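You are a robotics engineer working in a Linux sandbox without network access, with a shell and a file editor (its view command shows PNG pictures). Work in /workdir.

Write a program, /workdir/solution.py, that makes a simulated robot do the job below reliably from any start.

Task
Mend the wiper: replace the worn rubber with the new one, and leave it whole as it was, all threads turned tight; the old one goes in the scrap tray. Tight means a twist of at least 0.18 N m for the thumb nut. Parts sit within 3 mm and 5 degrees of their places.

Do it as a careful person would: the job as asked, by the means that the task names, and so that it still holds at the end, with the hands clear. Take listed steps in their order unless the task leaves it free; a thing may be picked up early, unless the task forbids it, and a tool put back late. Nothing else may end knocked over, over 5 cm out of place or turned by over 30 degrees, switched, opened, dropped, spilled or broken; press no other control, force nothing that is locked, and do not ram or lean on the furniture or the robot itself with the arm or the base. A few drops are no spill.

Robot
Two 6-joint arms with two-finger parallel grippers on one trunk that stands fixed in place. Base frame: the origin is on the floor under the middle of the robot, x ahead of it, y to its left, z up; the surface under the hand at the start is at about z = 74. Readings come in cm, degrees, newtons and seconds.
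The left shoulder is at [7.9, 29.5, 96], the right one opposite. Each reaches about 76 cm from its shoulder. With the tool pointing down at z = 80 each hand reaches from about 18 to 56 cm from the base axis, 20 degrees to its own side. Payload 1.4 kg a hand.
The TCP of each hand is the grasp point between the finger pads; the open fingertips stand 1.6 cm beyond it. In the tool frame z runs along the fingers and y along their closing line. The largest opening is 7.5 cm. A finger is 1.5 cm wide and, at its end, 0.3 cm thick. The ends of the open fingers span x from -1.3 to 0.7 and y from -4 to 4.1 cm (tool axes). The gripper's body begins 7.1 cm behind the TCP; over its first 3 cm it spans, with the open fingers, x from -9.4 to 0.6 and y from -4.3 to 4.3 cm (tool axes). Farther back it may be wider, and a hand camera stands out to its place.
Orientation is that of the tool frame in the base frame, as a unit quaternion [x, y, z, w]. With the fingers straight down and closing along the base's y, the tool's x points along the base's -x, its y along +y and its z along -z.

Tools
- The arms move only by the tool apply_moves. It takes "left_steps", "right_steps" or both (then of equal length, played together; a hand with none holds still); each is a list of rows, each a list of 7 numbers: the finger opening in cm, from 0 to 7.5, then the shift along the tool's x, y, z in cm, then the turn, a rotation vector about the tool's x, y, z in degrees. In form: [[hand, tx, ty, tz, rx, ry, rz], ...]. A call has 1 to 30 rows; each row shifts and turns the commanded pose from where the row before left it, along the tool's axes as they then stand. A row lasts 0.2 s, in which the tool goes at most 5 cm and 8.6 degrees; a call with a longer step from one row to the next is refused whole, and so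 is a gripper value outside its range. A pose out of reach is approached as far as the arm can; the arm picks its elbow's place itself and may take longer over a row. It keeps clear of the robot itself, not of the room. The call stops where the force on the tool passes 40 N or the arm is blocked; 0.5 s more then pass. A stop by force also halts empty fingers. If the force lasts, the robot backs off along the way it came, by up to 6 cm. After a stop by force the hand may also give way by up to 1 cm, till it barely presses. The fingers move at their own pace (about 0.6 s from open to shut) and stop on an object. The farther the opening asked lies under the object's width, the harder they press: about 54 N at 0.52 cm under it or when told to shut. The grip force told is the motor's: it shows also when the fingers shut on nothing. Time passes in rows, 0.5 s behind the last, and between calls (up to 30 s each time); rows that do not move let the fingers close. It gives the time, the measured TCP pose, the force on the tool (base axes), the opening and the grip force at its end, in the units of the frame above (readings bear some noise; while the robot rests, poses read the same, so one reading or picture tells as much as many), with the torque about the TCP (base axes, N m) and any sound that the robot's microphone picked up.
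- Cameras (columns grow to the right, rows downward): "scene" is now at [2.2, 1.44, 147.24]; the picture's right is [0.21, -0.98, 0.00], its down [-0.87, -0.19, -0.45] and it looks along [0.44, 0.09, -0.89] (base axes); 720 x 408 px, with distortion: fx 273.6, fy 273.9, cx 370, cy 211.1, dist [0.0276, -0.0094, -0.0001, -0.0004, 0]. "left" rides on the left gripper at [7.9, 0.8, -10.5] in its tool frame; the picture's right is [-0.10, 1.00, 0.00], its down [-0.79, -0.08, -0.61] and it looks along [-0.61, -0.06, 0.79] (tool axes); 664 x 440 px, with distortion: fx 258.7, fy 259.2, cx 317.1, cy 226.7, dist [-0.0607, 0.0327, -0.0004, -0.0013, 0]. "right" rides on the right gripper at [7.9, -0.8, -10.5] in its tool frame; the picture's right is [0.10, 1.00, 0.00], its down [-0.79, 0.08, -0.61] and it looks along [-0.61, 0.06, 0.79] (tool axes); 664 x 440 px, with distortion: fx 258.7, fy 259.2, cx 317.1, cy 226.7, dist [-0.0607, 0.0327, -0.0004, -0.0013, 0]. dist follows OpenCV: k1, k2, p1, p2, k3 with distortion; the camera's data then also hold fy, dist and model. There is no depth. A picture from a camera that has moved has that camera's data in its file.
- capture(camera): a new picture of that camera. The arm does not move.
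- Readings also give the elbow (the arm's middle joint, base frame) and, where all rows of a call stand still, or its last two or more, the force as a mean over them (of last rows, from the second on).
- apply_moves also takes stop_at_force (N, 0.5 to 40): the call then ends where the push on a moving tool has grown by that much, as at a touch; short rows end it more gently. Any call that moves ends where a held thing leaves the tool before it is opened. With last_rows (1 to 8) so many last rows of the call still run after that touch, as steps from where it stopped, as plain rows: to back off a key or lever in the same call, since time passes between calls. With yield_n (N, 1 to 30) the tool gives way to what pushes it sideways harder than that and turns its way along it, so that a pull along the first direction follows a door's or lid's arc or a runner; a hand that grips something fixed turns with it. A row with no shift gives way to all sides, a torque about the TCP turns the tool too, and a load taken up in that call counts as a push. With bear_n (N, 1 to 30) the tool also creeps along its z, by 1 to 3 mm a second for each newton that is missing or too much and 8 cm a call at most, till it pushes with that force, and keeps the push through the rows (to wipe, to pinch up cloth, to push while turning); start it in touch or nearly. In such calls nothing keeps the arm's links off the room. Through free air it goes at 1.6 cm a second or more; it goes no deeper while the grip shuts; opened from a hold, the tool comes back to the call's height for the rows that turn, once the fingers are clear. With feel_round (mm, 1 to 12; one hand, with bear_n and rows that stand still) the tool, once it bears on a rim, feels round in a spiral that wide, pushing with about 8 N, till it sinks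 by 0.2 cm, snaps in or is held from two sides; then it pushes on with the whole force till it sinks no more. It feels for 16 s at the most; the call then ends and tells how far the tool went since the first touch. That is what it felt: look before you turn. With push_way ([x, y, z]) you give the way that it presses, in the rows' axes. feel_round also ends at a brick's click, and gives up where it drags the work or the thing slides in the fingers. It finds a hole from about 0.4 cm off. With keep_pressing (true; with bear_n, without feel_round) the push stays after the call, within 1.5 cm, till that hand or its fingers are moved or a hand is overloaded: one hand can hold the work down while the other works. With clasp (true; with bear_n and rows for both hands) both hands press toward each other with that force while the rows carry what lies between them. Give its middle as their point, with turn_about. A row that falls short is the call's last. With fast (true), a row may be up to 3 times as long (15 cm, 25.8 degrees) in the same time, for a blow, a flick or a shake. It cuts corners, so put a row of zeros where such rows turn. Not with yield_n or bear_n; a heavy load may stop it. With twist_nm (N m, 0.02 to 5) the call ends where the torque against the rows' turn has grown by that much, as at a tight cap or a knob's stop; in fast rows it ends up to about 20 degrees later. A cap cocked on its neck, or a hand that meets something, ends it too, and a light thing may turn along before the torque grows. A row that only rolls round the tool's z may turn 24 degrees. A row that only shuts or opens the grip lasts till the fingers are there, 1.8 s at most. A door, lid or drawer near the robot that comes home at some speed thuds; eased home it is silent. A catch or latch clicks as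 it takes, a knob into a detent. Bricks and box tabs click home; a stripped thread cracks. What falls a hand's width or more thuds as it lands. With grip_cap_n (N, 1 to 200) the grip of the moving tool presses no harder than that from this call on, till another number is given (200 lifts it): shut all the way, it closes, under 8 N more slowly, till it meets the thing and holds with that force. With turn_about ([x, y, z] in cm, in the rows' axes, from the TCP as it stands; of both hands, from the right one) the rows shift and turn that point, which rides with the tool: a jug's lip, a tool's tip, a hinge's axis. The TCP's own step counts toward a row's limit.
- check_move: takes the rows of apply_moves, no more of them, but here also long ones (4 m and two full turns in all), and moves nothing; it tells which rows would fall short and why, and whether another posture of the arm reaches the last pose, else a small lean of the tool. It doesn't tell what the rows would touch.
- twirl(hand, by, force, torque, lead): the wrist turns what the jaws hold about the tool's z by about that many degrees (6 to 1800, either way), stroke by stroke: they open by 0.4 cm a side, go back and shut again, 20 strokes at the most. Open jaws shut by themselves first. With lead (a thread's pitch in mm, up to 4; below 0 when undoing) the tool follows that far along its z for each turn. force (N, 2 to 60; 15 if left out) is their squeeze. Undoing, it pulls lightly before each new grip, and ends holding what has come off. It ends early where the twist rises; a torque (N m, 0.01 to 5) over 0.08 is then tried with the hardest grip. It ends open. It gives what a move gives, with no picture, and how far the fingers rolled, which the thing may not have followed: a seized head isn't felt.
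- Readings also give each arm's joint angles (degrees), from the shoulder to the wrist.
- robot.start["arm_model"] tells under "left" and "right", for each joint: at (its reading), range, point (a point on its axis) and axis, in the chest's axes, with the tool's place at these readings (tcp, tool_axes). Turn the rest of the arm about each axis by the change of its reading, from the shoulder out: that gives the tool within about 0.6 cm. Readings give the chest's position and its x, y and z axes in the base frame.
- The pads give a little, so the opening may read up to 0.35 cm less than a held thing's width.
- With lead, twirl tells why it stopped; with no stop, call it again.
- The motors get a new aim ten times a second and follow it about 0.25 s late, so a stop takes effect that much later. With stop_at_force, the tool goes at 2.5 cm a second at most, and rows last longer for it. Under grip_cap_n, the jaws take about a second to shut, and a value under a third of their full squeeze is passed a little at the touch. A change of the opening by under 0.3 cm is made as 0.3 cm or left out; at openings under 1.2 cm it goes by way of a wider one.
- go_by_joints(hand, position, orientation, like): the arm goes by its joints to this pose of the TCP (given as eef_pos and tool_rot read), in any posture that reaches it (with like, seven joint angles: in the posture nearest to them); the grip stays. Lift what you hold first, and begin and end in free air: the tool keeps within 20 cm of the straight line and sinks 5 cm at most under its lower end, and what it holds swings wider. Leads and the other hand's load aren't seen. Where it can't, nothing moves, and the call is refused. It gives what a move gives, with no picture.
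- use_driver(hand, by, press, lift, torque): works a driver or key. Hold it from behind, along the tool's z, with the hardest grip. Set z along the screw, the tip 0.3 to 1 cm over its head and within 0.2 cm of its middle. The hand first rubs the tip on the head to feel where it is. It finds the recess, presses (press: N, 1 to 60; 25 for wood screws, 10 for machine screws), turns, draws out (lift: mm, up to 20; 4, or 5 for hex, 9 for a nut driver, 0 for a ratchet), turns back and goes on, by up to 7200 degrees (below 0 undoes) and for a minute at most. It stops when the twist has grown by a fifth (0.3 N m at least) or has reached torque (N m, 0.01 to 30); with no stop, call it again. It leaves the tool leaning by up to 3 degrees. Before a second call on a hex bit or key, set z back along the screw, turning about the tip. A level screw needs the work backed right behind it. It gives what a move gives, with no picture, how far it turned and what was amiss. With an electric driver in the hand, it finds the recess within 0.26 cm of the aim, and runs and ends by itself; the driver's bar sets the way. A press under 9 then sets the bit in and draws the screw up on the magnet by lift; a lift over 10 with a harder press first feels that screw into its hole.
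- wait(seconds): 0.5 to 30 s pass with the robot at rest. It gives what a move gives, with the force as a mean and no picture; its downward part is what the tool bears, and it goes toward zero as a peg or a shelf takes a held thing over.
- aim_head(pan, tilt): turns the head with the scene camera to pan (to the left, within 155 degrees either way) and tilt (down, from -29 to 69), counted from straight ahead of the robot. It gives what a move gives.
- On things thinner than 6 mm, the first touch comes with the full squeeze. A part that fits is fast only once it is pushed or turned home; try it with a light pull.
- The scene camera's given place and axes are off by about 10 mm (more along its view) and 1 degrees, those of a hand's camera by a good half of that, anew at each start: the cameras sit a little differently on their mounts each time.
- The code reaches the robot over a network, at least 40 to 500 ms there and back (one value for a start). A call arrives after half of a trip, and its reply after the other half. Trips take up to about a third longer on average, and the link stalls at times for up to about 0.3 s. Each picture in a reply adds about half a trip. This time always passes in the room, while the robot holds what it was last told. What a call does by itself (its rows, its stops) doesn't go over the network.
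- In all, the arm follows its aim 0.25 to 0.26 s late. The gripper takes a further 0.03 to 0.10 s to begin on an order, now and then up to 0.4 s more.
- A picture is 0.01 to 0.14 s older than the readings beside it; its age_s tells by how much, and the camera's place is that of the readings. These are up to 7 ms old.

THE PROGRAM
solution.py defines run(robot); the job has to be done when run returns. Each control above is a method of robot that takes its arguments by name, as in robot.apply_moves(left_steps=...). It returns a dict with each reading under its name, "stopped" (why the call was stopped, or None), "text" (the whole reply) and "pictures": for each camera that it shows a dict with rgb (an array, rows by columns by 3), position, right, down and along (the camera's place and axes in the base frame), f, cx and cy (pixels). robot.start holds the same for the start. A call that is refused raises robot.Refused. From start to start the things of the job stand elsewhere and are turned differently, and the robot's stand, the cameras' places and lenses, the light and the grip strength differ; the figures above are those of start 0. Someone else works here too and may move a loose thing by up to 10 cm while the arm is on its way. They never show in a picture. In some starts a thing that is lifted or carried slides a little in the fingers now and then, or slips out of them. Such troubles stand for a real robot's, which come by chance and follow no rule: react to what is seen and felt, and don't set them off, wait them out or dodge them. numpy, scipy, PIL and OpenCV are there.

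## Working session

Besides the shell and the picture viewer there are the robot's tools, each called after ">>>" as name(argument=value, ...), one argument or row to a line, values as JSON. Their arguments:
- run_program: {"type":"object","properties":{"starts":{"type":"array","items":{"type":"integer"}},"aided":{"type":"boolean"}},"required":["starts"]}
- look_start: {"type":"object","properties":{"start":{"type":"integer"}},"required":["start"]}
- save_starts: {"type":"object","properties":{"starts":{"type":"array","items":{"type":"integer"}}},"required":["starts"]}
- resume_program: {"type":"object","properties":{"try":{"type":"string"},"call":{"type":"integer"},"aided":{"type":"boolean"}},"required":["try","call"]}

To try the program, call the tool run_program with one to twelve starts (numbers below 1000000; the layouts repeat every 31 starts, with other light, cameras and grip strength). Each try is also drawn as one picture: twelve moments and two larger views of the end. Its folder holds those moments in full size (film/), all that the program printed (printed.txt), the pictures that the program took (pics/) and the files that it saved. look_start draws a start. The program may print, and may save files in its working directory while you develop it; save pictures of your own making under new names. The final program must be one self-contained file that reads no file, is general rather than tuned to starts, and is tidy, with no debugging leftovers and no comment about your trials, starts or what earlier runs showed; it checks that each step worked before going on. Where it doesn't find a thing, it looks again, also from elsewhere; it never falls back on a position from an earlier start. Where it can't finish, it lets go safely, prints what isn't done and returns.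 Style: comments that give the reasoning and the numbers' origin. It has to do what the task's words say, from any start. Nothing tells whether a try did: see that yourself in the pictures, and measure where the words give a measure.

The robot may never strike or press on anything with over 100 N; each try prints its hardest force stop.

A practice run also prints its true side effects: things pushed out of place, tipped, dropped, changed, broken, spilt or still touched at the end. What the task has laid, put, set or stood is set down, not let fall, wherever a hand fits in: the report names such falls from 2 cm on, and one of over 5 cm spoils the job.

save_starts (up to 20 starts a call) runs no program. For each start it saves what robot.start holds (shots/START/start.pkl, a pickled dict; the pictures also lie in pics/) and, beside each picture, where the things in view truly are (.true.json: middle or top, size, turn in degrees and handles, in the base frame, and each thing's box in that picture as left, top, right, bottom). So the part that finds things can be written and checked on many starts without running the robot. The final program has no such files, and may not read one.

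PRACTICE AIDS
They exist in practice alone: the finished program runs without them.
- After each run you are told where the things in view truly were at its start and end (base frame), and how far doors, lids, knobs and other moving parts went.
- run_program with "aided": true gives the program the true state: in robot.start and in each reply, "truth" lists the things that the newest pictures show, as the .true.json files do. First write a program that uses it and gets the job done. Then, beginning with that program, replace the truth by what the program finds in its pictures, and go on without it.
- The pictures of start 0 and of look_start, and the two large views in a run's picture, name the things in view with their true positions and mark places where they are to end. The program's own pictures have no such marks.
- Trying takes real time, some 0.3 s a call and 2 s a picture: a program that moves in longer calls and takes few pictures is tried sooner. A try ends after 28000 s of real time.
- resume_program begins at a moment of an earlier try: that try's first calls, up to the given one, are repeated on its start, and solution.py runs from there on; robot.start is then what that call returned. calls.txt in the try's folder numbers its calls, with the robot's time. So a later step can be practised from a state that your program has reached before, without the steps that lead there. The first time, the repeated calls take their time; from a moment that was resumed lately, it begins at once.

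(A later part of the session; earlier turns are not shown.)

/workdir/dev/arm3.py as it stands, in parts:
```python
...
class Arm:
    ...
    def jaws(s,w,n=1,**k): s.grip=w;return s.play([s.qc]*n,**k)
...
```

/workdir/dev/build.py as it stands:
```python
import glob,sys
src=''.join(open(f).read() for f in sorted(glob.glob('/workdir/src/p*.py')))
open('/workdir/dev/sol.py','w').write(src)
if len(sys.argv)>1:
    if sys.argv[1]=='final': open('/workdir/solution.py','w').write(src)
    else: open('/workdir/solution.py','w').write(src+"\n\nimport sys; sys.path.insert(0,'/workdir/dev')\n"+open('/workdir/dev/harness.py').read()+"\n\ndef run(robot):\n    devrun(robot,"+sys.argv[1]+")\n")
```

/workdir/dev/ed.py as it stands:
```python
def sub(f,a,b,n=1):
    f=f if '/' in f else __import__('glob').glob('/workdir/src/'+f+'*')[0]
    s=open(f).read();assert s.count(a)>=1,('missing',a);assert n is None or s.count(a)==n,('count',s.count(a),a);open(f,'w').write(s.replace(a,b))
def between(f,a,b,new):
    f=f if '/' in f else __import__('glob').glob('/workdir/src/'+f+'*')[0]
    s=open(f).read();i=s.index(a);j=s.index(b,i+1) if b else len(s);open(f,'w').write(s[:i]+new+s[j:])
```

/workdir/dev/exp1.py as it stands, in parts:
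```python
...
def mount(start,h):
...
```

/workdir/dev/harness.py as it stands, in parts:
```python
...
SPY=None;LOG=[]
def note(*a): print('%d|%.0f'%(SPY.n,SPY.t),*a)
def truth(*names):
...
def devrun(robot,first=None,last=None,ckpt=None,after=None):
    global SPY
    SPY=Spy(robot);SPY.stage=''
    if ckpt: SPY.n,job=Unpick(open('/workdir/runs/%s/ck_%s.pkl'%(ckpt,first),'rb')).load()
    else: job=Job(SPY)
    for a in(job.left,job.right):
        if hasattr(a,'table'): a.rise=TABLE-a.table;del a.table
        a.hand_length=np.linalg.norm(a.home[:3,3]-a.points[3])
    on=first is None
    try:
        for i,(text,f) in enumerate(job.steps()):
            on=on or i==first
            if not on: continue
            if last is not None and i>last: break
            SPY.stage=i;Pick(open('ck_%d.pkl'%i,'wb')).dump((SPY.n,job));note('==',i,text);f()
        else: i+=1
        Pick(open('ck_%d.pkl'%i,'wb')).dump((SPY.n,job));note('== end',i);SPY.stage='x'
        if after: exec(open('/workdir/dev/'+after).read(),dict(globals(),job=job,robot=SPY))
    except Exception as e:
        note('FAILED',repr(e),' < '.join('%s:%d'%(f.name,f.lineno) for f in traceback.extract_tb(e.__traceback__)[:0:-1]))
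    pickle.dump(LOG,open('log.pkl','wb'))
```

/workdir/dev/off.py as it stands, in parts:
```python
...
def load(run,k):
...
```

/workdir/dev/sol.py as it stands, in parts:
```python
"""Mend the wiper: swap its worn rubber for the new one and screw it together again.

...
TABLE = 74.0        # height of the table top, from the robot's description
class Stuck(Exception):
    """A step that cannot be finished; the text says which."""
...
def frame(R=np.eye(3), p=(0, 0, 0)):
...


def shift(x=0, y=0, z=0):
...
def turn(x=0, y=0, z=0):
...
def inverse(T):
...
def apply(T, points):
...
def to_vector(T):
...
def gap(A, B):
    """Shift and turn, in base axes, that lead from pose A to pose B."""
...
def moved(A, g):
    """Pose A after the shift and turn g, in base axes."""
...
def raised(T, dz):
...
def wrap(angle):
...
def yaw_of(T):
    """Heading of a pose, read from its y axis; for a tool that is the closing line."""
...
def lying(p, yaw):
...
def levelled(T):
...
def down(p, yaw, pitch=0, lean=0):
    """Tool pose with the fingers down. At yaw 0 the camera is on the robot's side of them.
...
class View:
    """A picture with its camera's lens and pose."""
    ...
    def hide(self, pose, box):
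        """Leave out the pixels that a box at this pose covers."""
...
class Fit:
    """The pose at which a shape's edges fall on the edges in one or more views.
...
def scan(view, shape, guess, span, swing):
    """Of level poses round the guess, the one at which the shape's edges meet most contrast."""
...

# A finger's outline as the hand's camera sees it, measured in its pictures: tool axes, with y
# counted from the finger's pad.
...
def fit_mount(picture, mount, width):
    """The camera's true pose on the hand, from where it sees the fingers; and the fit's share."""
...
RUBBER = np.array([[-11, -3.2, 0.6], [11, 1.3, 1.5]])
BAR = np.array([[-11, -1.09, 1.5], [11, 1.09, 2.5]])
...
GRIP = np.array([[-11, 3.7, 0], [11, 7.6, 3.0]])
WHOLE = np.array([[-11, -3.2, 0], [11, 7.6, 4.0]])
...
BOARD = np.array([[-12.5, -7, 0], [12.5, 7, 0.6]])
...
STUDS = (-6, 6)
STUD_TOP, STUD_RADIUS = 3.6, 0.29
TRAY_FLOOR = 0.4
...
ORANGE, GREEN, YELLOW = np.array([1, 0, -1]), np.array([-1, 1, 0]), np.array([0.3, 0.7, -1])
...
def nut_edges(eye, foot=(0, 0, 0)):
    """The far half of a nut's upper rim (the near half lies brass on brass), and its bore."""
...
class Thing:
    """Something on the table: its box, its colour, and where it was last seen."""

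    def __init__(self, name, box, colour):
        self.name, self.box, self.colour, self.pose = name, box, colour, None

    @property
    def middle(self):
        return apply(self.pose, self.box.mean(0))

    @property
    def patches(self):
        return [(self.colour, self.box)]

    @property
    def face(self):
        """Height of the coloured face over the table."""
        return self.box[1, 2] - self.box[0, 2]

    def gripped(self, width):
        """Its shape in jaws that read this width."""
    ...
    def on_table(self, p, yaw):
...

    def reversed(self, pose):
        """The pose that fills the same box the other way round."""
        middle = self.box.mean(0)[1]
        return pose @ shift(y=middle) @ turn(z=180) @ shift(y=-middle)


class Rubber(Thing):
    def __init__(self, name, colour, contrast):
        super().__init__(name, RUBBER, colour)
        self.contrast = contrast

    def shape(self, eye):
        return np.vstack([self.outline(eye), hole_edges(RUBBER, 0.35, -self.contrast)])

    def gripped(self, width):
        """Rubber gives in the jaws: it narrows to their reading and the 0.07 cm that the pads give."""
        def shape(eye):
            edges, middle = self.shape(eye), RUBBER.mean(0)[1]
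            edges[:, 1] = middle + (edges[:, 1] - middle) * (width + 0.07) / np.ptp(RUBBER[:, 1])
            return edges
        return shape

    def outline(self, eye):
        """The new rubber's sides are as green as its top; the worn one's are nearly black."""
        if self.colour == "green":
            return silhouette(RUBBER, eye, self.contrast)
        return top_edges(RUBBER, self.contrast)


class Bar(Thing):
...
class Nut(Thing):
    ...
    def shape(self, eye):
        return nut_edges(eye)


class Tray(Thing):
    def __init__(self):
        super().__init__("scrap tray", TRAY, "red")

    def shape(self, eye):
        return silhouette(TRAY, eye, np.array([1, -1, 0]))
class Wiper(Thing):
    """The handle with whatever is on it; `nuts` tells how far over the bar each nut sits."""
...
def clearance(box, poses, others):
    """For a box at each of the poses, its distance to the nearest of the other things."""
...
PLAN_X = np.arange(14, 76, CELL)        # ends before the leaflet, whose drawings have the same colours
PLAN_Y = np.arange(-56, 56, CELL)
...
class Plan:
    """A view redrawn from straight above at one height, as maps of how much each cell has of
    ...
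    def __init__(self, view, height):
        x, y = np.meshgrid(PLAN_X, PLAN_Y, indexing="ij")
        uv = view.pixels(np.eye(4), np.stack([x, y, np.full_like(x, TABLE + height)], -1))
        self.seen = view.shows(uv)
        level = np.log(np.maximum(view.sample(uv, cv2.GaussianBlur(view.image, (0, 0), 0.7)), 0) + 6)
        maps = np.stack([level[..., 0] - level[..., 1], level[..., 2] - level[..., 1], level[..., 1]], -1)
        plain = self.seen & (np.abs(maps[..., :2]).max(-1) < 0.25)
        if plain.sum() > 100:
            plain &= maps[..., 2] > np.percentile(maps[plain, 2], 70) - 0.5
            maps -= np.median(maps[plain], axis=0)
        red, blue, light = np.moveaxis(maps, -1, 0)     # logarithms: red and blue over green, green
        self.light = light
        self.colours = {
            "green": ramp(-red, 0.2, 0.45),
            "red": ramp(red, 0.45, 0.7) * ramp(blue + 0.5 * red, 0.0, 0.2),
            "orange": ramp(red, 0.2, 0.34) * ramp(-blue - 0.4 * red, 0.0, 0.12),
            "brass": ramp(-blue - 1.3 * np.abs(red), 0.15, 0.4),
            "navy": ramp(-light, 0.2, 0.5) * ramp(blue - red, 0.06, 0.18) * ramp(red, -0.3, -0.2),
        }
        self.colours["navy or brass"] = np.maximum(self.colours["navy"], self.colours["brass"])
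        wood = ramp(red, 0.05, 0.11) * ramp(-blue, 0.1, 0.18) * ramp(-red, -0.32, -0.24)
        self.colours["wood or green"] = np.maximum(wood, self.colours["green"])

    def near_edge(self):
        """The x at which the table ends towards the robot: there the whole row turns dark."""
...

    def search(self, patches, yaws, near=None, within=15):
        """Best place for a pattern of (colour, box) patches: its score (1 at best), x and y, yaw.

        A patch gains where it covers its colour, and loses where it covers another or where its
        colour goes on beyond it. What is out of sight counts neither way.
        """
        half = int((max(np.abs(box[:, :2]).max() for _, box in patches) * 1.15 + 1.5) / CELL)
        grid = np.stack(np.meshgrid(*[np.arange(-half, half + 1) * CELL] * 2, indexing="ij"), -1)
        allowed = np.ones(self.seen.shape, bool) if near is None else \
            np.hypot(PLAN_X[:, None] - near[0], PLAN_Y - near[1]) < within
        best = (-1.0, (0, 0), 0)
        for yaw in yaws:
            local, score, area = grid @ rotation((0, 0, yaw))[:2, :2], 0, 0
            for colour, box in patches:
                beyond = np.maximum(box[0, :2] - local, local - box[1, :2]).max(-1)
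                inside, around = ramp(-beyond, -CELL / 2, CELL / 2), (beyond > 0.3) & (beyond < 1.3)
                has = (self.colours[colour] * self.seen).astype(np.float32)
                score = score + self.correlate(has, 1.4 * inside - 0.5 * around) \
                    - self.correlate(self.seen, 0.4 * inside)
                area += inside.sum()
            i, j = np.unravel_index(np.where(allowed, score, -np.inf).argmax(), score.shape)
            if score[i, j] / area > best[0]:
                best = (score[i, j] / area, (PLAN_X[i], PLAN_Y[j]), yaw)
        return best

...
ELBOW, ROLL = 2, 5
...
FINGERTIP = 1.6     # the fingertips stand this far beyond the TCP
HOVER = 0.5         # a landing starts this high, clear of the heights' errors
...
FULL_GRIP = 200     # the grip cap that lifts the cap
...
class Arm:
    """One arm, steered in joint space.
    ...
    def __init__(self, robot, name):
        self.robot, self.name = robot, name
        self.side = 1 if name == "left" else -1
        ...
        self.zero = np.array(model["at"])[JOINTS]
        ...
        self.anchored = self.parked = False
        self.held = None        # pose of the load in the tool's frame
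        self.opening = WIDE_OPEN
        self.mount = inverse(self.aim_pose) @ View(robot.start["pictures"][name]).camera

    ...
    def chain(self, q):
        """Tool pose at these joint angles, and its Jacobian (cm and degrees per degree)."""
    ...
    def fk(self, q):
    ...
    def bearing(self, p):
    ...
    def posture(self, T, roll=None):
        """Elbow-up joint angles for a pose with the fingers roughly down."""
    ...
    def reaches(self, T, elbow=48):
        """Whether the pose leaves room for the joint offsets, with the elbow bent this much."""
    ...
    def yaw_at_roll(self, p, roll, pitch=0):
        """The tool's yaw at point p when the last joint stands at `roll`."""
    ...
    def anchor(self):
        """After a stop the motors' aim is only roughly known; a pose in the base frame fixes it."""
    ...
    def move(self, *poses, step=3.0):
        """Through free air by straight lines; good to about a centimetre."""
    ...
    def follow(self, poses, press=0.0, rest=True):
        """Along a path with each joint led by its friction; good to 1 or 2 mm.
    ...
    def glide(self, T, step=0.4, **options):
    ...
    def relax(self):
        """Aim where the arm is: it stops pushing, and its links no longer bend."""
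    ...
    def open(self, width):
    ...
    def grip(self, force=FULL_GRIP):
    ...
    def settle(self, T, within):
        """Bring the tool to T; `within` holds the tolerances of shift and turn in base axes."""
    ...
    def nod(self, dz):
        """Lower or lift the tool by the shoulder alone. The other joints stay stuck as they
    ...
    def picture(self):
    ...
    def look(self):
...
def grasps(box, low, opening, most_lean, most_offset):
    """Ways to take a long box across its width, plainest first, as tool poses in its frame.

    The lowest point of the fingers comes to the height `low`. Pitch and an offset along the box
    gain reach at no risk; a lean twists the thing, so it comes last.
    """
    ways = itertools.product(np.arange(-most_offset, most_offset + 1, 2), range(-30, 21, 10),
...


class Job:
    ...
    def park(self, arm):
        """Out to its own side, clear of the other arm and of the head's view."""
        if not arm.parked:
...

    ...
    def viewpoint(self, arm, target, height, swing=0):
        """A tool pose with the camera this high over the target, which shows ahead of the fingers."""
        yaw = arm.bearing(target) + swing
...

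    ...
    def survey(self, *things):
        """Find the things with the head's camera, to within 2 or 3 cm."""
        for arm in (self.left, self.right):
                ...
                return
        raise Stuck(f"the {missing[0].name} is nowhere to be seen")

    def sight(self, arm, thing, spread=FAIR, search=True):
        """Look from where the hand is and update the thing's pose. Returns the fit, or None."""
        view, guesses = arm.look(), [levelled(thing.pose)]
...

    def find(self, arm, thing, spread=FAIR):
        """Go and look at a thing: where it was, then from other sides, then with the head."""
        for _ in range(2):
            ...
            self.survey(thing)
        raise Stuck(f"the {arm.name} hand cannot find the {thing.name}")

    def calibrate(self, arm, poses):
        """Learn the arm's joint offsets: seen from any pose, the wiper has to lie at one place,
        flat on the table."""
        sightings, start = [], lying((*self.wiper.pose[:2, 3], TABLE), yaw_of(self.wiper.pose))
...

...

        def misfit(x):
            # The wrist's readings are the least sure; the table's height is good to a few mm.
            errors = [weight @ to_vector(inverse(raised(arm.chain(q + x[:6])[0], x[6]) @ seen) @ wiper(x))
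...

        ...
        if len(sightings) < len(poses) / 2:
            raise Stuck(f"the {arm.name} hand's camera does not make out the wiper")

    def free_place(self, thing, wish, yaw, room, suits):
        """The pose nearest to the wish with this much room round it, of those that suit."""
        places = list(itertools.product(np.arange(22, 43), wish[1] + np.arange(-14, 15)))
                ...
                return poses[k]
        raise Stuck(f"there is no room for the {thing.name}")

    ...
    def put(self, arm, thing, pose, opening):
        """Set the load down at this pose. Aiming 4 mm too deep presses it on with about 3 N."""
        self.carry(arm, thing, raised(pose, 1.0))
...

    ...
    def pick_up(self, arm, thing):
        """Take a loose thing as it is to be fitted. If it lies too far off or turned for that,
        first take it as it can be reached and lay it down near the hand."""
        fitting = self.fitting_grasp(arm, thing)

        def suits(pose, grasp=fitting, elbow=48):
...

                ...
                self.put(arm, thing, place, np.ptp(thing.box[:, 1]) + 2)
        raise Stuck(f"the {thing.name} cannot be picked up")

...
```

View /workdir/start0/pics/000_scene.png

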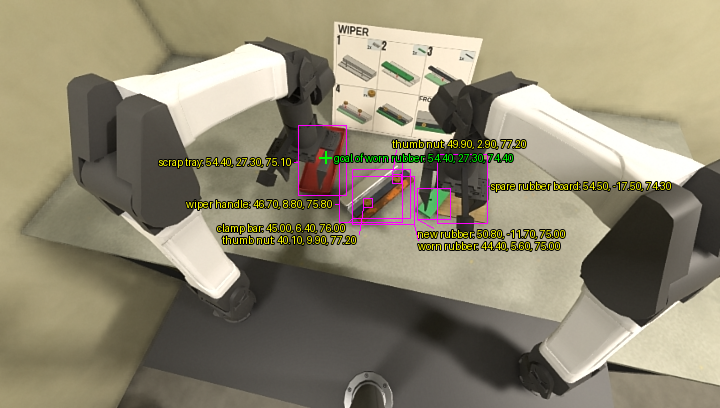

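```bash
cd /workdir && cp src/p4_job.py dev/p4_old.py && cat > src/p4_job.py <<'EOF'


# ---------------------------------------------------------------------------------------------
# Finding, taking and putting things
# ---------------------------------------------------------------------------------------------

CARRY = 4.7         # loads and fingertips travel this high: just over the nuts, the tallest things
ELBOWS = (48, 28)   # the least bend of the elbow: as wished, and if nothing else reaches
ROOM = 2.0          # the jaws open this much wider than what they are to take

# How far a thing may lie from its guessed pose (shift and turn): before the arm has learnt its
# offsets, after that, when it was seen from close by a moment ago, and in the jaws.
LOOSE, FAIR, CLOSE = (2, 2, 1.5, 4, 4, 6), (1.5, 1.5, 0.5, 1, 1, 5), (1, 1, 0.1, 0.3, 0.3, 3)
IN_JAWS = (0.5, 0.2, 0.3, 2, 4, 2)
SEEN = 0.55         # share of a shape's edges that a true fit finds; false ones stay under 0.45

# Tolerances (shift and turn) of a grasp that has to be exact, and of one at the end of the reach.
EXACT, ROUGH = (0.15, 0.15, 0.1, 1.2, 1.2, 1.5), (0.4, 0.4, 0.3, 2.5, 2.5, 3)


def grasps(box, low, most_lean, most_offset):
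    """Ways to take a long box across its width, plainest first, as tool poses in its frame.

    The lowest point of the fingers comes to the height `low`. Pitch and an offset along the box
    gain reach at no risk; a lean twists the thing, so it comes last.
    """
    ways = itertools.product(np.arange(-most_offset, most_offset + 1, 2), range(-30, 21, 10),
                             range(-most_lean, most_lean + 1, 3), (0, 180))
    for offset, pitch, lean, yaw in sorted(ways, key=lambda w: abs(w[0]) / 2 + abs(w[1]) / 10 + abs(w[2])):
        lift = np.abs(np.sin(np.radians([pitch, lean]))) @ [0.6, (np.ptp(box[:, 1]) + ROOM) / 2]
        yield down((offset, box.mean(0)[1], low + lift), yaw, pitch, lean) @ shift(z=-FINGERTIP)


class Bench:
    """The two arms and the things on the table."""

    def __init__(self, robot):
        self.robot = robot
        self.arms = self.left, self.right = Arm(robot, "left"), Arm(robot, "right")
        self.worn, self.new = Rubber("worn rubber", "orange", ORANGE), Rubber("new rubber", "green", GREEN)
        self.wiper, self.bar, self.tray = Wiper(self.worn), Bar(), Tray()
        self.board = Thing("board", BOARD, "wood or green")
        self.nuts = {u: Nut() for u in STUDS}
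        self.head_error, self.table_edge = np.zeros(3), None

    def others(self, thing):
        """The other things that lie on the table by themselves."""
        things = [self.wiper, self.tray, self.board, self.new, self.worn, self.bar, *self.nuts.values()]
        return [other for other in things if other is not thing and other.pose is not None]

    def twins(self, thing):
        """Places of things that look the same as this one."""
        if not isinstance(thing, Nut):
            return []
        return [other.middle for other in self.others(thing) if isinstance(other, Nut)] + \
            [apply(self.wiper.pose, (u, 0, 0)) for u in self.wiper.nuts]

    # --- getting about ---

    def travel(self, arm, goal, low=None):
        """Up until everything is cleared, over, and down; a load hangs `low` under the TCP."""
        if not arm.anchored:
            arm.anchor()
        # Friction lets a plain move sag by a centimetre. A load goes low instead, and exactly.
        height = TABLE + CARRY + (FINGERTIP + 1.5 if low is None else low)
        over = [raised(T, max(0, height - T[2, 3])) for T in (arm.pose, goal)]
        if low is None:
            arrived = arm.move(*over, goal)
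        else:
            arrived = (arm.glide(over[0], 0.8, rest=False)
                       and arm.follow(arm.way(arm.q, over[1], 2.0, 10), rest=False)
                       and arm.glide(goal, 0.8))
        if not arrived:
            raise Stuck(f"the {arm.name} arm is stopped on its way")

    def park(self, arm):
        """Out to its own side, clear of the other arm and of the head's view."""
        if not arm.parked:
            self.travel(arm, down((26, 34 * arm.side, 93), 15 * arm.side))
            arm.parked = True

    def use(self, arm):
        self.park(self.right if arm is self.left else self.left)
        arm.parked = False
        return arm

    def nearest_arms(self, p):
        return sorted(self.arms, key=lambda arm: np.linalg.norm(p[:2] - arm.base))

    def viewpoint(self, arm, target, height, swing=0):
        """A tool pose with the camera this high over the target, which shows ahead of the fingers."""
        yaw = arm.bearing(target) + swing
        for pitch in range(0, -50, -10):
            back = height * np.tan(np.radians(20 - pitch))
            T = down(apply(lying(target, yaw), (-back, 0, height)), yaw, pitch) @ shift(*-arm.mount[:3, 3])
            if arm.reaches(T):
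                return T
        return None

    # --- finding ---

    def survey(self, *things):
        """Find the things with the head's camera, to within 2 or 3 cm."""
        for arm in self.arms:
            self.park(arm)
        missing = [thing for thing in things if thing.patches]
        for pan in (0, 25, -25):
            if not missing:
                return
            self.robot.aim_head(pan=pan, tilt=62)
            view = View(self.robot.capture(camera="scene")["pictures"]["scene"])
            view.camera = shift(*self.head_error) @ view.camera
            if self.table_edge is None:
                self.table_edge = Plan(view, 0).near_edge()
            for thing in list(missing):
                score, place, yaw = Plan(view, thing.face).search(
                    thing.patches, thing.yaws(0, 180, 6), avoid=self.twins(thing))
                note('survey', thing.name, '%.2f' % score, np.array(place), yaw)
                if score > 0.3:
                    thing.pose = thing.on_table(place, yaw)
                    missing.remove(thing)
        if missing:
            raise Stuck(f"the {missing[0].name} is nowhere to be seen")

    def guesses(self, view, thing):
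        """Lists of poses that the thing may have: where it was, then farther and farther off."""
        last = levelled(thing.pose)
        if not thing.patches:
            yield [last, scan(view, thing.shape, last, 2, 4)]
            yield [scan(view, thing.shape, last, 12, 30)]
            return
        plan = Plan(view, thing.face)
        for span, step in ((9, 3), (180, 6)):
            _, place, yaw = plan.search(thing.patches, thing.yaws(yaw_of(last), span, step),
                                        last[:2, 3], self.twins(thing))
            pose = lying((*place, last[2, 3]), yaw)
            yield [last, pose] + [thing.reversed(pose)] * thing.lopsided

    def sight(self, arm, thing, spread=FAIR, view=None):
        """Look from where the hand is and update the thing's pose. Returns the fit, or None."""
        view, fits = view or arm.look(), []
        for guesses in self.guesses(view, thing):
            fits += [Fit([view], thing.shape, guess, spread) for guess in guesses]
            fit = max(fits, key=lambda fit: fit.merit)
            if fit.share > 0.75:
                break
        note('sight', thing.name, gap(thing.pose, fit.pose), '%.2f %d' % (fit.share, fit.count))
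        if fit.share < SEEN:
            return None
        thing.pose = fit.pose
        return fit

    def find(self, arm, thing, spread=FAIR):
        """Go and look at a thing: where it was, then from other sides, then with the head."""
        for again in (False, True):
            if again:
                self.survey(thing)
            for height, swing in ((21, 0), (28, 40), (28, -40)):
                T = self.viewpoint(arm, thing.middle, height, swing)
                if T is not None:
                    self.travel(self.use(arm), T)
                    if self.sight(arm, thing, spread):
                        return
        raise Stuck(f"the {arm.name} hand cannot find the {thing.name}")

    def calibrate(self, arm, poses):
        """Learn the arm's joint offsets: seen from any pose, the wiper has to lie at one place,
        flat on the table."""
        sightings, start = [], self.wiper.laid(self.wiper.pose)
        x = np.r_[arm.offsets, arm.rise, np.zeros(3)]

        def wiper(x):
            return moved(start, np.r_[x[7:9], 0, 0, 0, x[9]])

        def misfit(x):
            # The wrist's readings are the least sure; the table's height is good to a few mm.
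            errors = [weight @ to_vector(inverse(raised(arm.chain(q + x[:6])[0], x[6]) @ seen) @ wiper(x))
                      for q, seen, weight in sightings]
            return np.concatenate(errors + [x[:7] / [1, 1.5, 2, 3, 3, 3, 0.3]])

        for T in poses:
            self.travel(arm, T)
            arm.relax()
            fit = self.sight(arm, self.wiper, LOOSE)
            if fit:
                # Besides the fit's own error, the links bend by some tenths of a mm and a degree.
                spread = np.linalg.inv(fit.certainty) + np.diag([0.04, 0.04, 0.04, 0.3, 0.3, 0.15]) ** 2
                sightings.append((arm.q, inverse(arm.pose) @ fit.pose,
                                  np.linalg.cholesky(np.linalg.inv(spread)).T))
                x = least_squares(misfit, x, loss="soft_l1").x
                arm.offsets, arm.rise, self.wiper.pose = x[:6], x[6], wiper(x)
        note('cal', x, np.std([gap(wiper(x), arm.fk(q) @ seen) for q, seen, _ in sightings], 0))
        if len(sightings) < len(poses) / 2:
            raise Stuck(f"the {arm.name} hand's camera does not make out the wiper")

    def free_place(self, thing, wish, yaw, room, suits=lambda pose: True):
        """The pose nearest to the wish with this much room round it, of those that suit."""
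        places = list(itertools.product(np.arange(22, 43), wish[1] + np.arange(-14, 15)))
        poses = [thing.on_table(p, yaw) for p in places]
        free = np.minimum(clearance(thing.box, poses, self.others(thing)),
                          [apply(pose, thing.corners)[:, 0].min() - self.table_edge for pose in poses])
        cost = np.linalg.norm(np.array(places) - wish, axis=1) + 10 * np.maximum(0, room - free)
        for k in np.argsort(cost):
            if free[k] > 0.5 and suits(poses[k]):
                return poses[k]
        raise Stuck(f"there is no room for the {thing.name}")

    # --- taking and putting ---

    def take(self, arm, thing, grasp, box, within, force=FULL_GRIP, touch=False):
        """Close the jaws on this box of a thing, with a look at it twice on the way down.

        With `touch` the fingertips first land on what the thing lies on, which tells its height
        in the jaws better than a picture. Returns whether the jaws hold the box's width.
        """
        width = np.ptp(box[:, 1])
        arm.opening = width + ROOM
        for height in (6.0, 2.0):
            goal = raised(thing.pose @ grasp, height)
            if height > CARRY:
                self.travel(self.use(arm), goal)
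            else:
                arm.glide(goal, 0.8)
            if not self.sight(arm, thing):
                return False
        if np.linalg.norm(gap(raised(goal, -2.0), thing.pose @ grasp)[:3]) > 1.5:
            return False        # it has just been moved: begin again from above
        goal = thing.pose @ grasp
        if touch:
            arm.glide(raised(goal, HOVER))
            thing.pose = raised(thing.pose, arm.land(np.eye(4), goal, within))
        else:
            arm.glide(goal)
            arm.settle(goal, within)
        arm.grip(force)
        note('took', thing.name, arm.width, gap(goal, arm.pose))
        if abs(arm.width - width) > 0.45:
            self.let_go(arm, width)
            return False
        arm.held = inverse(arm.pose) @ thing.pose
        return True

    def let_go(self, arm, width):
        arm.relax()
        arm.open(width + 1.4)
        arm.held = arm.load = None
        arm.glide(raised(arm.pose, 3.0), 0.8)

    def check_load(self, arm):
        """See how the load sits in the fingers now, for it may have slid. Returns the view."""
        if arm.width < np.ptp(arm.load.box[:, 1]) - 0.9:
            raise Dropped
        view, shape = arm.look(), arm.load.gripped(arm.width)
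        fits = [Fit([view], shape, arm.pose @ arm.held, IN_JAWS)]
        if fits[0].share < 0.8:
            fits += [Fit([view], shape, arm.pose @ shift(x, 0, z) @ turn(y=pitch) @ arm.held, IN_JAWS)
                     for x, z, pitch in itertools.product((-0.8, 0, 0.8), (0, 0.5), (-10, 0, 10))]
        fit = max(fits, key=lambda fit: fit.merit)
        note('load', arm.load.name, to_vector(inverse(arm.pose @ arm.held) @ fit.pose), '%.2f %d' % (fit.share, fit.count))
        if fit.share > SEEN:
            arm.held = inverse(arm.pose) @ fit.pose
        view.hide(arm.pose @ arm.held, arm.load.box)
        return view

    def lift(self, arm, thing, height):
        """Lift what the jaws have closed on, which now is the arm's load."""
        arm.load, thing.pose = thing, None
        arm.glide(raised(arm.pose, height))
        return self.check_load(arm)

    def carry(self, arm, pose):
        low = arm.pose[2, 3] - apply(arm.pose @ arm.held, arm.load.corners)[:, 2].min()
        self.travel(arm, pose @ inverse(arm.held), low)

    def put(self, arm, pose):
        """Set the load down at this pose. Aiming 4 mm too deep presses it on with about 3 N."""
        thing = arm.load
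        self.carry(arm, raised(pose, 1.0))
        self.check_load(arm)
        arm.glide(raised(pose @ inverse(arm.held), -0.4), rest=False)
        note('put', thing.name, gap(pose, arm.pose @ arm.held))
        thing.pose = lying((*(arm.pose @ arm.held)[:2, 3], pose[2, 3]), yaw_of(arm.pose @ arm.held))
        self.let_go(arm, arm.width)

    def after_drop(self, arm):
        """The load has slipped out; it is to be looked for under the hand."""
        note('DROPPED', arm.load and arm.load.name, arm.pose[:3, 3])
        if arm.load:
            arm.load.pose = arm.load.laid(arm.pose @ arm.held)
        arm.held = arm.load = None
        arm.open(max(arm.width, 4.4))

    def holds_well(self, arm, pose, grasp, elbow=ELBOWS[0]):
        return arm.reaches(pose @ grasp, elbow) and arm.reaches(raised(pose @ grasp, 6), elbow)

    def resting_places(self, arm, thing):
        """Free places on the arm's own side from which it can take the thing as it is to be fitted."""
        if isinstance(thing, Nut):
            place = self.free_place(thing, (28, 17 * arm.side), 0, 3.5)
            return [lying(place[:3, 3], arm.bearing(place[:2, 3]))]
        return [self.free_place(thing, (32, 27 * arm.side), -90 + turned, 2.5,
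                                lambda pose: self.holds_well(arm, pose, thing.fitting_grasp(arm)))
                for turned in (0, 30 * arm.side, -30 * arm.side)]

    def lay_aside(self, arm):
        thing, grasp = arm.load, inverse(arm.held)
        places = self.resting_places(arm, thing)
        if isinstance(thing, Nut):      # which way round a nut lies is all one
            places[0] = places[0] @ turn(z=-yaw_of(grasp))
        for elbow, place in itertools.product(ELBOWS, places):
            if self.holds_well(arm, place, grasp, elbow):
                return self.put(arm, place)
        raise Stuck(f"there is no place within reach for the {thing.name}")

    def pick_up(self, arm, thing):
        """Take a loose thing as it is to be fitted. If it lies too far off or turned for that,
        first take it as it can be reached and lay it down near the hand."""
        fitting = thing.fitting_grasp(arm)
        for _ in range(6):
            self.find(arm, thing)
            if isinstance(thing, Nut):
                thing.pose = lying(thing.pose[:3, 3], arm.bearing(thing.middle))
            elif not thing.lopsided and not self.holds_well(arm, levelled(thing.pose), fitting):
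                thing.pose = thing.reversed(thing.pose)
            grasp = fitting
            if not self.holds_well(arm, levelled(thing.pose), fitting):
                places = self.resting_places(arm, thing)
                grasp = next((grasp for elbow in ELBOWS for grasp in grasps(thing.box, thing.box[0, 2], 9, 8)
                              if self.holds_well(arm, thing.pose, grasp, elbow)
                              and any(self.holds_well(arm, place, grasp) for place in places)), None)
                if grasp is None:
                    raise Stuck(f"the {thing.name} is out of reach")
                note('stage', to_vector(grasp))
            try:
                if self.take(arm, thing, grasp, thing.box, EXACT if grasp is fitting else ROUGH, touch=True):
                    self.lift(arm, thing, 1.5)
                    if grasp is fitting:
                        return
                    self.lay_aside(arm)
            except Dropped:
                self.after_drop(arm)
        raise Stuck(f"the {thing.name} cannot be picked up")
EOF
cat > src/p5_job.py <<'EOF'


# ---------------------------------------------------------------------------------------------
# The job
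# ---------------------------------------------------------------------------------------------

STROKE = 105        # a stroke rolls from -105 to 105; the last joint ends at 118
PITCH = 0.1         # of the studs' thread
THREAD = 6.3 * 360  # from a seated nut to a free one
NUT_GRIP = 2.1      # TCP over a nut's foot: the fingertips then stay 0.5 cm over the bar
NUT_OPEN = 4.4
TIGHT = 0.35        # the 0.18 N m asked for, the last joint's friction of 0.1, and a margin
TWIST_RATE = 0.017  # N m that a seated nut's twist grows by for each degree

# Tolerances of a landing on the studs. The holes find them from 1 mm off.
ON_STUDS, ON_STUD = (0.04, 0.04, 0.2, 1, 0.6, 0.25), (0.03, 0.03, 0.2, 1, 1, 8)


class Job(Bench):
    def __init__(self, robot):
        super().__init__(robot)
        self.first_place = None

    def steps(self):
        def for_nuts(text, step):
            return [(text.format(self.arm_for(u).name), lambda u=u: step(u)) for u in STUDS[::-1]]

        return [("find the things", self.get_ready),
                ("bring the wiper near", self.bring_wiper),
                *for_nuts("take off the {} nut", self.take_off_nut),
                ("take off the clamp bar", self.take_off_bar),
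                ("put the worn rubber in the scrap tray", self.scrap_worn_rubber),
                ("fit the new rubber", lambda: self.fit_strip(self.right, self.new)),
                ("fit the clamp bar", lambda: self.fit_strip(self.left, self.bar)),
                *for_nuts("screw on the {} nut", self.fit_nut),
                ("make sure that both nuts are tight", self.check_nuts),
                ("put the wiper back in its place", self.return_wiper)]

    def arm_for(self, u):
        """At the work place the wiper's x points to the robot's right."""
        return self.left if u < 0 else self.right

    # --- getting ready ---

    def get_ready(self):
        for arm in self.arms:
            self.park(arm)
            fits = [fit_mount(arm.picture(), arm.mount, arm.width)]
            for yaw in (60, -30):       # dark things behind the fingers hide their outline
                if fits[-1][1] < 0.88:
                    arm.move(down(arm.pose[:3, 3], yaw * arm.side))
                    arm.parked = False
                    fits.append(fit_mount(arm.picture(), arm.mount, arm.width))
            arm.mount = max(fits, key=lambda fit: fit[1])[0]
            note('mount', [round(f[1], 2) for f in fits])
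        self.survey(self.wiper, self.tray, self.new, self.board)

    def plan_slide(self, goal):
        """An arm, a grasp on the grip and a way that slide the wiper to the goal past the others."""
        start = self.wiper.pose
        change, swing = goal[:3, 3] - start[:3, 3], wrap(yaw_of(goal) - yaw_of(start))
        ways = [[lying(start[:3, 3] + s * change + [0, bend * np.sin(np.pi * s), 0],
                       yaw_of(start) + s ** early * swing) for s in np.linspace(0, 1, 21)]
                for early, bend in itertools.product((1, 0.4, 2.5), (0, -4, 4))]
        way = min(ways, key=lambda w: np.maximum(0, 1.5 - clearance(WHOLE, w, self.others(self.wiper))).sum())
        arms = self.nearest_arms(max(start[:3, 3], goal[:3, 3], key=lambda p: p[0]))
        for elbow, grasp, arm in itertools.product(ELBOWS, grasps(GRIP, 1.1, 12, 6), arms):
            poses = [raised(pose @ grasp, 6) for pose in way[:1]] + [pose @ grasp for pose in way[::4]]
            if all(arm.reaches(T, elbow) for T in poses + [raised(poses[-1], 6)]):
                if np.abs(np.diff([arm.posture(T)[ROLL] for T in poses])).max() < 90:
                    return arm, grasp, way
        raise Stuck("the wiper is out of reach")

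    def slide_wiper(self, goal):
        for _ in range(4):
            arm, grasp, way = self.plan_slide(goal)
            note('slide', arm.name, to_vector(grasp))
            if self.take(arm, self.wiper, grasp, GRIP, ROUGH, 30):
                way = [raised(pose, self.wiper.pose[2, 3] - pose[2, 3]) for pose in way]
                try:
                    arm.follow([pose @ inverse(arm.held) for pose in way[1:]])
                except Dropped:
                    pass
                self.wiper.pose = levelled(arm.pose @ arm.held)
                self.let_go(arm, np.ptp(GRIP[:, 1]))
            self.find(arm, self.wiper)
            error = gap(self.wiper.pose, goal)
            note('slid', error)
            truth('wiper h', 'scrap t', 'spare', 'new')
            if np.linalg.norm(error[:2]) < 2 and abs(error[5]) < 10:
                return
        raise Stuck("the wiper does not slide to its place")

    def bring_wiper(self):
        """Slide the wiper to where both hands can work on it with the fingers straight down."""
        told = self.wiper.middle
        arm = self.nearest_arms(told)[0]
        self.find(arm, self.wiper, LOOSE)
        poses = [self.viewpoint(arm, self.wiper.middle, 19, swing) for swing in (-45, 45, 0)]
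        self.calibrate(arm, [T for T in poses if T is not None])
        self.first_place = self.wiper.pose
        # The hand sees better than the head, unless the wiper has been moved since.
        error = (self.wiper.middle - told) * [1, 1, 0]
        note('head error', error)
        if np.linalg.norm(error) < 4:
            self.head_error = error
            self.table_edge += error[0]
            for thing in self.others(self.wiper):
                thing.pose = shift(*error) @ thing.pose
        self.slide_wiper(self.free_place(self.wiper, (31, 0), -90, 2.0))

    def learn_work_place(self, arm, u):
        """Calibrate the arm in the postures that it will work in."""
        self.find(arm, self.wiper, LOOSE)
        poses = []
        for x, z, roll, pitch in ((u, 12, 0, 10), (u, 7, -100, 0), (u, 7, -35, 0), (u, 7, 35, 0),
                                  (u, 7, 100, 0), (0, 8, 50, -12), (0, 8, -50, -12), (0, 7, -40, 0)):
            p = apply(levelled(self.wiper.pose), (x, 0, z))
            poses.append(down(p, arm.yaw_at_roll(p, roll, pitch), pitch))
        self.calibrate(arm, poses)

    def track_wiper(self, arm, view=None, top=0.0):
        """Follow the small shifts that the work gives the wiper; it lies `top` over the table."""
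        self.wiper.pose = raised(self.wiper.laid(self.wiper.pose), top)
        fit = self.sight(arm, self.wiper, CLOSE, view)
        self.wiper.pose = levelled(self.wiper.pose)
        return fit

    # --- turning nuts ---

    def stroke_ends(self, arm, u):
        p = apply(self.wiper.pose, (u, 0, 5))
        return sorted(arm.yaw_at_roll(p, roll) for roll in (-STROKE, STROKE))

    def grip_nut(self, arm, u, end, force):
        """Take the nut on its stud, at the first (0) or second (1) end of a stroke.
        Returns the tool's pose as it ought to be."""
        def on_nut():
            height = BAR[1, 2] + self.wiper.nuts[u] + NUT_GRIP
            return down(apply(self.wiper.pose, (u, 0, height)), self.stroke_ends(arm, u)[end])

        for _ in range(3):
            if arm.opening < NUT_OPEN:
                arm.open(NUT_OPEN)
            arm.opening = NUT_OPEN
            if np.linalg.norm(gap(arm.pose, on_nut())[:3]) > 1:
                self.travel(self.use(arm), raised(on_nut(), 3))
                if not self.track_wiper(arm):
                    self.find(arm, self.wiper)
                    continue
            arm.follow(arm.way(arm.q, on_nut(), 0.5, 15))
            if self.track_wiper(arm):
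                goal = on_nut()
                if np.linalg.norm(gap(arm.pose, goal)[:3]) > 1:
                    continue
                arm.settle(goal, (0.12, 0.12, 0.15, 1.2, 1.2, 5))
                arm.grip(force)
                if abs(arm.width - 2.4) < 0.3:
                    return goal
                arm.open(NUT_OPEN)
            self.find(arm, self.wiper)
        raise Stuck(f"the {arm.name} hand cannot get hold of its nut")

    def turn_nut(self, arm, u, start, angle, press, rest=True):
        """From the tool's pose `start` turn the held nut (above 0 undoes), rising or sinking
        with its thread. Returns the pose that the tool ought to have then."""
        axis, n = self.wiper.pose @ shift(u), int(np.ceil(abs(angle) / 11))
        poses = [axis @ turn(z=a) @ shift(z=PITCH * a / 360) @ inverse(axis) @ start
                 for a in angle * np.arange(1, n + 1) / n]
        arm.follow(poses, press, rest)
        self.wiper.nuts[u] = PITCH / 360 * np.clip(self.wiper.nuts[u] * 360 / PITCH + angle, 0, THREAD)
        return poses[-1]

    def unscrew(self, arm, u, angle):
        while angle > 0:
            # Breaking it loose takes a firm grip, and a push that holds the wiper on the table.
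            seated = self.wiper.nuts[u] == 0
            start = self.grip_nut(arm, u, 0, FULL_GRIP if seated else 25)
            stroke = np.ptp(self.stroke_ends(arm, u))
            self.turn_nut(arm, u, start, stroke, 12 if seated else 2)
            angle -= stroke

    def tighten(self, arm, u, most):
        """Turn the nut in short steps till it is tight, by `most` degrees at the most.
        Pressing with 12 N keeps the wiper from turning along."""
        while most > 0:
            pose, left = self.grip_nut(arm, u, 1, FULL_GRIP), np.ptp(self.stroke_ends(arm, u))
            twist = 0.0
            while left > 5:
                step = min(left, np.clip((TIGHT + 0.07 - twist) / TWIST_RATE, 4, 20))
                pose = self.turn_nut(arm, u, pose, -step, 12, rest=False)
                left, most, twist = left - step, most - step, arm.twist
                note('twist %.2f most %.0f w %.2f' % (twist, most, arm.width))
                if twist > TIGHT:
                    self.wiper.nuts[u] = 0.0
                    self.let_go(arm, NUT_OPEN - 1.4)
                    return True
            arm.relax()
        self.let_go(arm, NUT_OPEN - 1.4)
        return False

    # --- taking it apart ---

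    def take_off_nut(self, u):
        arm, nut = self.arm_for(u), self.nuts[u]
        self.learn_work_place(arm, u)
        self.unscrew(arm, u, THREAD + 60)
        arm.held = inverse(arm.pose) @ self.wiper.pose @ shift(u, 0, BAR[1, 2] + self.wiper.nuts.pop(u))
        view = self.lift(arm, nut, 1.6)
        self.lay_aside(arm)
        self.find(arm, nut)
        truth('wiper h', 'thumb')

    def take_off(self, arm, thing, choose):
        """Take the uppermost strip and draw it up off the studs; `choose` gives the grasp."""
        for _ in range(4):
            self.find(arm, self.wiper)
            if self.take(arm, self.wiper, choose(), thing.box, EXACT):
                self.wiper.remove(thing)
                return self.lift(arm, thing, STUD_TOP + 0.7 - thing.box[0, 2])
        raise Stuck(f"the {thing.name} cannot be taken hold of")

    def take_off_bar(self):
        arm = self.left
        self.take_off(arm, self.bar, lambda: raised(self.bar.fitting_grasp(arm), 0.2))
        self.lay_aside(arm)
        self.find(arm, self.bar)
        truth('wiper h', 'clamp')

    def tray_places(self):
        floor = levelled(self.tray.pose) @ shift(0, -RUBBER.mean(0)[1], TRAY_FLOOR - RUBBER[0, 2])
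        return floor, self.worn.reversed(floor)

    def scrap_worn_rubber(self):
        arm = self.left
        self.find(arm, self.tray)

        def choose():
            return next(grasp for elbow in ELBOWS for grasp in grasps(RUBBER, RUBBER[0, 2] + 0.2, 0, 4)
                        for place in self.tray_places()
                        if arm.reaches(self.wiper.pose @ grasp) and arm.reaches(place @ grasp, elbow))
        self.take_off(arm, self.worn, choose)
        self.put(arm, next(place for elbow in ELBOWS for place in self.tray_places()
                           if arm.reaches(place @ inverse(arm.held), elbow - 3)))
        self.find(arm, self.worn)
        truth('wiper h', 'worn', 'scrap')

    # --- putting it together ---

    def look_past(self, arm, beside, top):
        """Hold the load at the pose `beside` in the wiper's frame, from where the camera sees
        both it and the studs. Errors of the arm and of the camera then cancel."""
        for _ in range(3):
            self.wiper.pose = before = raised(self.wiper.laid(self.wiper.pose), top)
            self.carry(arm, self.wiper.pose @ beside)
            arm.relax()
            view = self.check_load(arm)
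            if not self.track_wiper(arm, view, top):
                return False
            self.wiper.pose = raised(self.wiper.laid(self.wiper.pose), top)
            truth('wiper h', arm.load.name[:4])
            if np.linalg.norm(gap(before, self.wiper.pose)[:2]) < 0.7:
                return True
        return False

    def seek_studs(self, arm, on_top, beside, within):
        """Land the load on the studs' tips (the pose `on_top` in the wiper's frame) until it sinks.

        A first landing well off the holes feels how high the tips are. The others spiral out
        from the aim, a little over 1 mm apart. Returns the pose at which it sank, or None.
        """
        def land(offset, within):
            goal = self.wiper.pose @ shift(*offset) @ on_top
            if np.linalg.norm(gap(arm.pose @ arm.held, raised(goal, HOVER))[:2]) > 0.5:
                arm.glide(raised(goal, HOVER + 0.3) @ inverse(arm.held))
            n = SPY.n
            rest = arm.land(arm.held, goal, within)
            note('peck', np.array(offset), '%.2f' % rest, SPY.n - n, to_vector(inverse(goal) @ arm.pose @ arm.held))
            return goal, rest

        if not self.look_past(arm, beside, 0.0):
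            return None
        top = land((0.7, 0), 2.5 * np.array(within))[1]
        for k in range(24):
            if k % 6 == 0 and not self.look_past(arm, beside, top):
                return None
            angle = np.radians(137.5 * k)
            goal, rest = land(0.065 * np.sqrt(k) * np.array([np.cos(angle), np.sin(angle)]), within)
            if rest < -0.3:
                return goal
            arm.nod(HOVER - rest)
        return None

    def fit_strip(self, arm, thing):
        rise = STUD_TOP - thing.box[0, 2]
        beside = shift(-3 * arm.side, -thing.box[1, 1] - 3, rise + 1.1)
        for _ in range(4):
            self.find(arm, self.wiper)
            self.pick_up(arm, thing)
            try:
                goal = self.seek_studs(arm, shift(z=rise), beside, ON_STUDS)
                if goal is None:
                    self.lay_aside(arm)
                    continue
                arm.glide(raised(goal, -rise - 0.3) @ inverse(arm.held), 0.25, rest=False)
                note('seated', gap(raised(goal, -rise), arm.pose @ arm.held))
                self.let_go(arm, arm.width)
            except Dropped:
                self.after_drop(arm)
                continue
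            self.wiper.add(thing)
            self.find(arm, self.wiper)
            truth('wiper h', thing.name[:4])
            return
        raise Stuck(f"the {thing.name} does not go on the studs")

    def fit_nut(self, u):
        arm, nut = self.arm_for(u), self.nuts[u]
        for _ in range(4):
            self.find(arm, self.wiper)
            self.pick_up(arm, nut)
            first, last = self.stroke_ends(arm, u)
            on_top = shift(u, 0, STUD_TOP) @ turn(z=last - yaw_of(self.wiper.pose))
            try:
                goal = self.seek_studs(arm, on_top, on_top @ shift(1.5, 0, 1.1), ON_STUD)
                if goal is None:
                    self.lay_aside(arm)
                    continue
                self.wiper.nuts[u] = PITCH * THREAD / 360
                start = raised(goal, BAR[1, 2] + self.wiper.nuts[u] - STUD_TOP) @ inverse(arm.held)
                self.turn_nut(arm, u, start, first - last, 3)
                arm.held = arm.load = None
            except Dropped:
                self.after_drop(arm)
                continue
            while self.wiper.nuts[u] > 1.5 * PITCH:
                self.turn_nut(arm, u, self.grip_nut(arm, u, 1, 25), first - last, 4, rest=False)
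                note('stroke %.2f left %.2f' % (arm.twist, self.wiper.nuts[u] / PITCH))
                arm.relax()
            if self.tighten(arm, u, 3 * 360):
                truth('wiper h', 'thumb')
                return
        raise Stuck(f"the {arm.name} nut does not go on its stud")

    def check_nuts(self):
        for u in STUDS[::-1]:
            arm = self.arm_for(u)
            self.find(arm, self.wiper)
            if not self.tighten(arm, u, 360):
                raise Stuck(f"the {arm.name} nut does not get tight")

    def return_wiper(self):
        self.slide_wiper(self.first_place)
        for arm in self.arms:
            self.park(arm)
EOF
python3 - <<'EOF'
import sys;sys.path.insert(0,'/workdir/dev')
from ed import *
sub('p2','''    """Something on the table: its box, its colour, and where it was last seen."""

    def __init__(self, name, box, colour):
        self.name, self.box, self.colour, self.pose = name, box, colour, None
''','''    """Something on the table: its box, its colour, and where it was last seen."""
    lopsided = False        # whether it differs from itself turned half round

    def __init__(self, name, box, colour):
        self.name, self.box, self.colour, self.pose = name, box, colour, None

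    @property
    def corners(self):
        return list(itertools.product(*self.box.T))
''')
sub('p2','''    def reversed(self, pose):
        """The pose that fills''','''    def laid(self, pose):
        return self.on_table(pose[:2, 3], yaw_of(pose))

    def yaws(self, around, span, step):
        """The headings that a search has to try."""
        return around + np.arange(-span, span + 1, step)

    def fitting_grasp(self, arm):
        """Square across the middle with the fingertips level with the underside, and turned so
        that the arm can hold it over the wiper at the work place."""
        return down((0, self.box.mean(0)[1], self.box[0, 2] + FINGERTIP), 0 if arm.side > 0 else 180)

    def reversed(self, pose):
        """The pose that fills''')
sub('p2','''class Rubber(Thing):
''','''class Rubber(Thing):
    lopsided = True

''')
sub('p2','''        return nut_edges(eye)
''','''        return nut_edges(eye)

    def yaws(self, around, span, step):
        return [around]

    def fitting_grasp(self, arm):
        return down((0, 0, FINGERTIP), 0)
''')
sub('p2','''    def reversed(self, pose):
        return pose

''','''    def add(self, strip):
        self.bar, self.rubber = (True, self.rubber) if isinstance(strip, Bar) else (False, strip)

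    def remove(self, strip):
        self.bar, self.rubber = False, self.rubber if isinstance(strip, Bar) else None

    @property
    def lopsided(self):
        return not self.bar     # a bare rubber's colour does not tell which way round it lies

    def reversed(self, pose):
        return self.rubber.reversed(pose)

''')
sub('p2','def search(self, patches, yaws, near=None, within=15):','def search(self, patches, yaws, near=None, avoid=()):')
sub('p2','''        colour goes on beyond it. What is out of sight counts neither way.
''','''        colour goes on beyond it. What is out of sight counts neither way. With `near`, only
        places count that a thing may have been moved to from there.
''')
sub('p2','''        allowed = np.ones(self.seen.shape, bool) if near is None else \\
            np.hypot(PLAN_X[:, None] - near[0], PLAN_Y - near[1]) < within
''','''        allowed = np.ones(self.seen.shape, bool) if near is None else \\
            np.hypot(PLAN_X[:, None] - near[0], PLAN_Y - near[1]) < 15
        for place in avoid:
            allowed &= np.hypot(PLAN_X[:, None] - place[0], PLAN_Y - place[1]) > 4.5
''')
sub('p3','''        self.held = None        # pose of the load in the tool's frame
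''','''        self.load = self.held = None        # the thing carried, and its pose in the tool's frame
''')
sub('/workdir/dev/harness.py','''        a.hand_length=np.linalg.norm(a.home[:3,3]-a.points[3])
''','''        a.hand_length=np.linalg.norm(a.home[:3,3]-a.points[3])
        if not hasattr(a,'load'): a.load=None
    job.arms=job.left,job.right
''')
EOF
grep -n "==" runs/036_start29/printed.txt; python3 dev/build.py "first=6,last=7,ckpt='036_start29'" && python3 -c "
import sys;sys.path.insert(0,'dev');import sol" && python3 -m pyflakes dev/sol.py 2>/dev/null | head
```

```text
1:0|0 == 0 find the things
9:8|9 == 1 bring the wiper near
30:56|86 == 2 take off the right nut
60:157|286 == 3 take off the left nut
90:258|480 == 4 take off the clamp bar
101:280|511 == 5 put the worn rubber in the tray
116:344|606 == end 6
```

```bash
cd /workdir && python3 - <<'EOF'
import sys;sys.path.insert(0,'/workdir/dev')
from ed import *
sub('p2','''    @property
    def lopsided(self):
        return not self.bar     # a bare rubber's colour does not tell which way round it lies

    def reversed(self, pose):
        return self.rubber.reversed(pose)

''','''    def yaws(self, around, span, step):
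        """Without the bar its colours look the same turned half round."""
        return super().yaws(around, span if self.bar else min(span, 60), step)

''')
EOF
python3 dev/build.py "first=6,last=7,ckpt='036_start29'"
```

```text
(no output)
```

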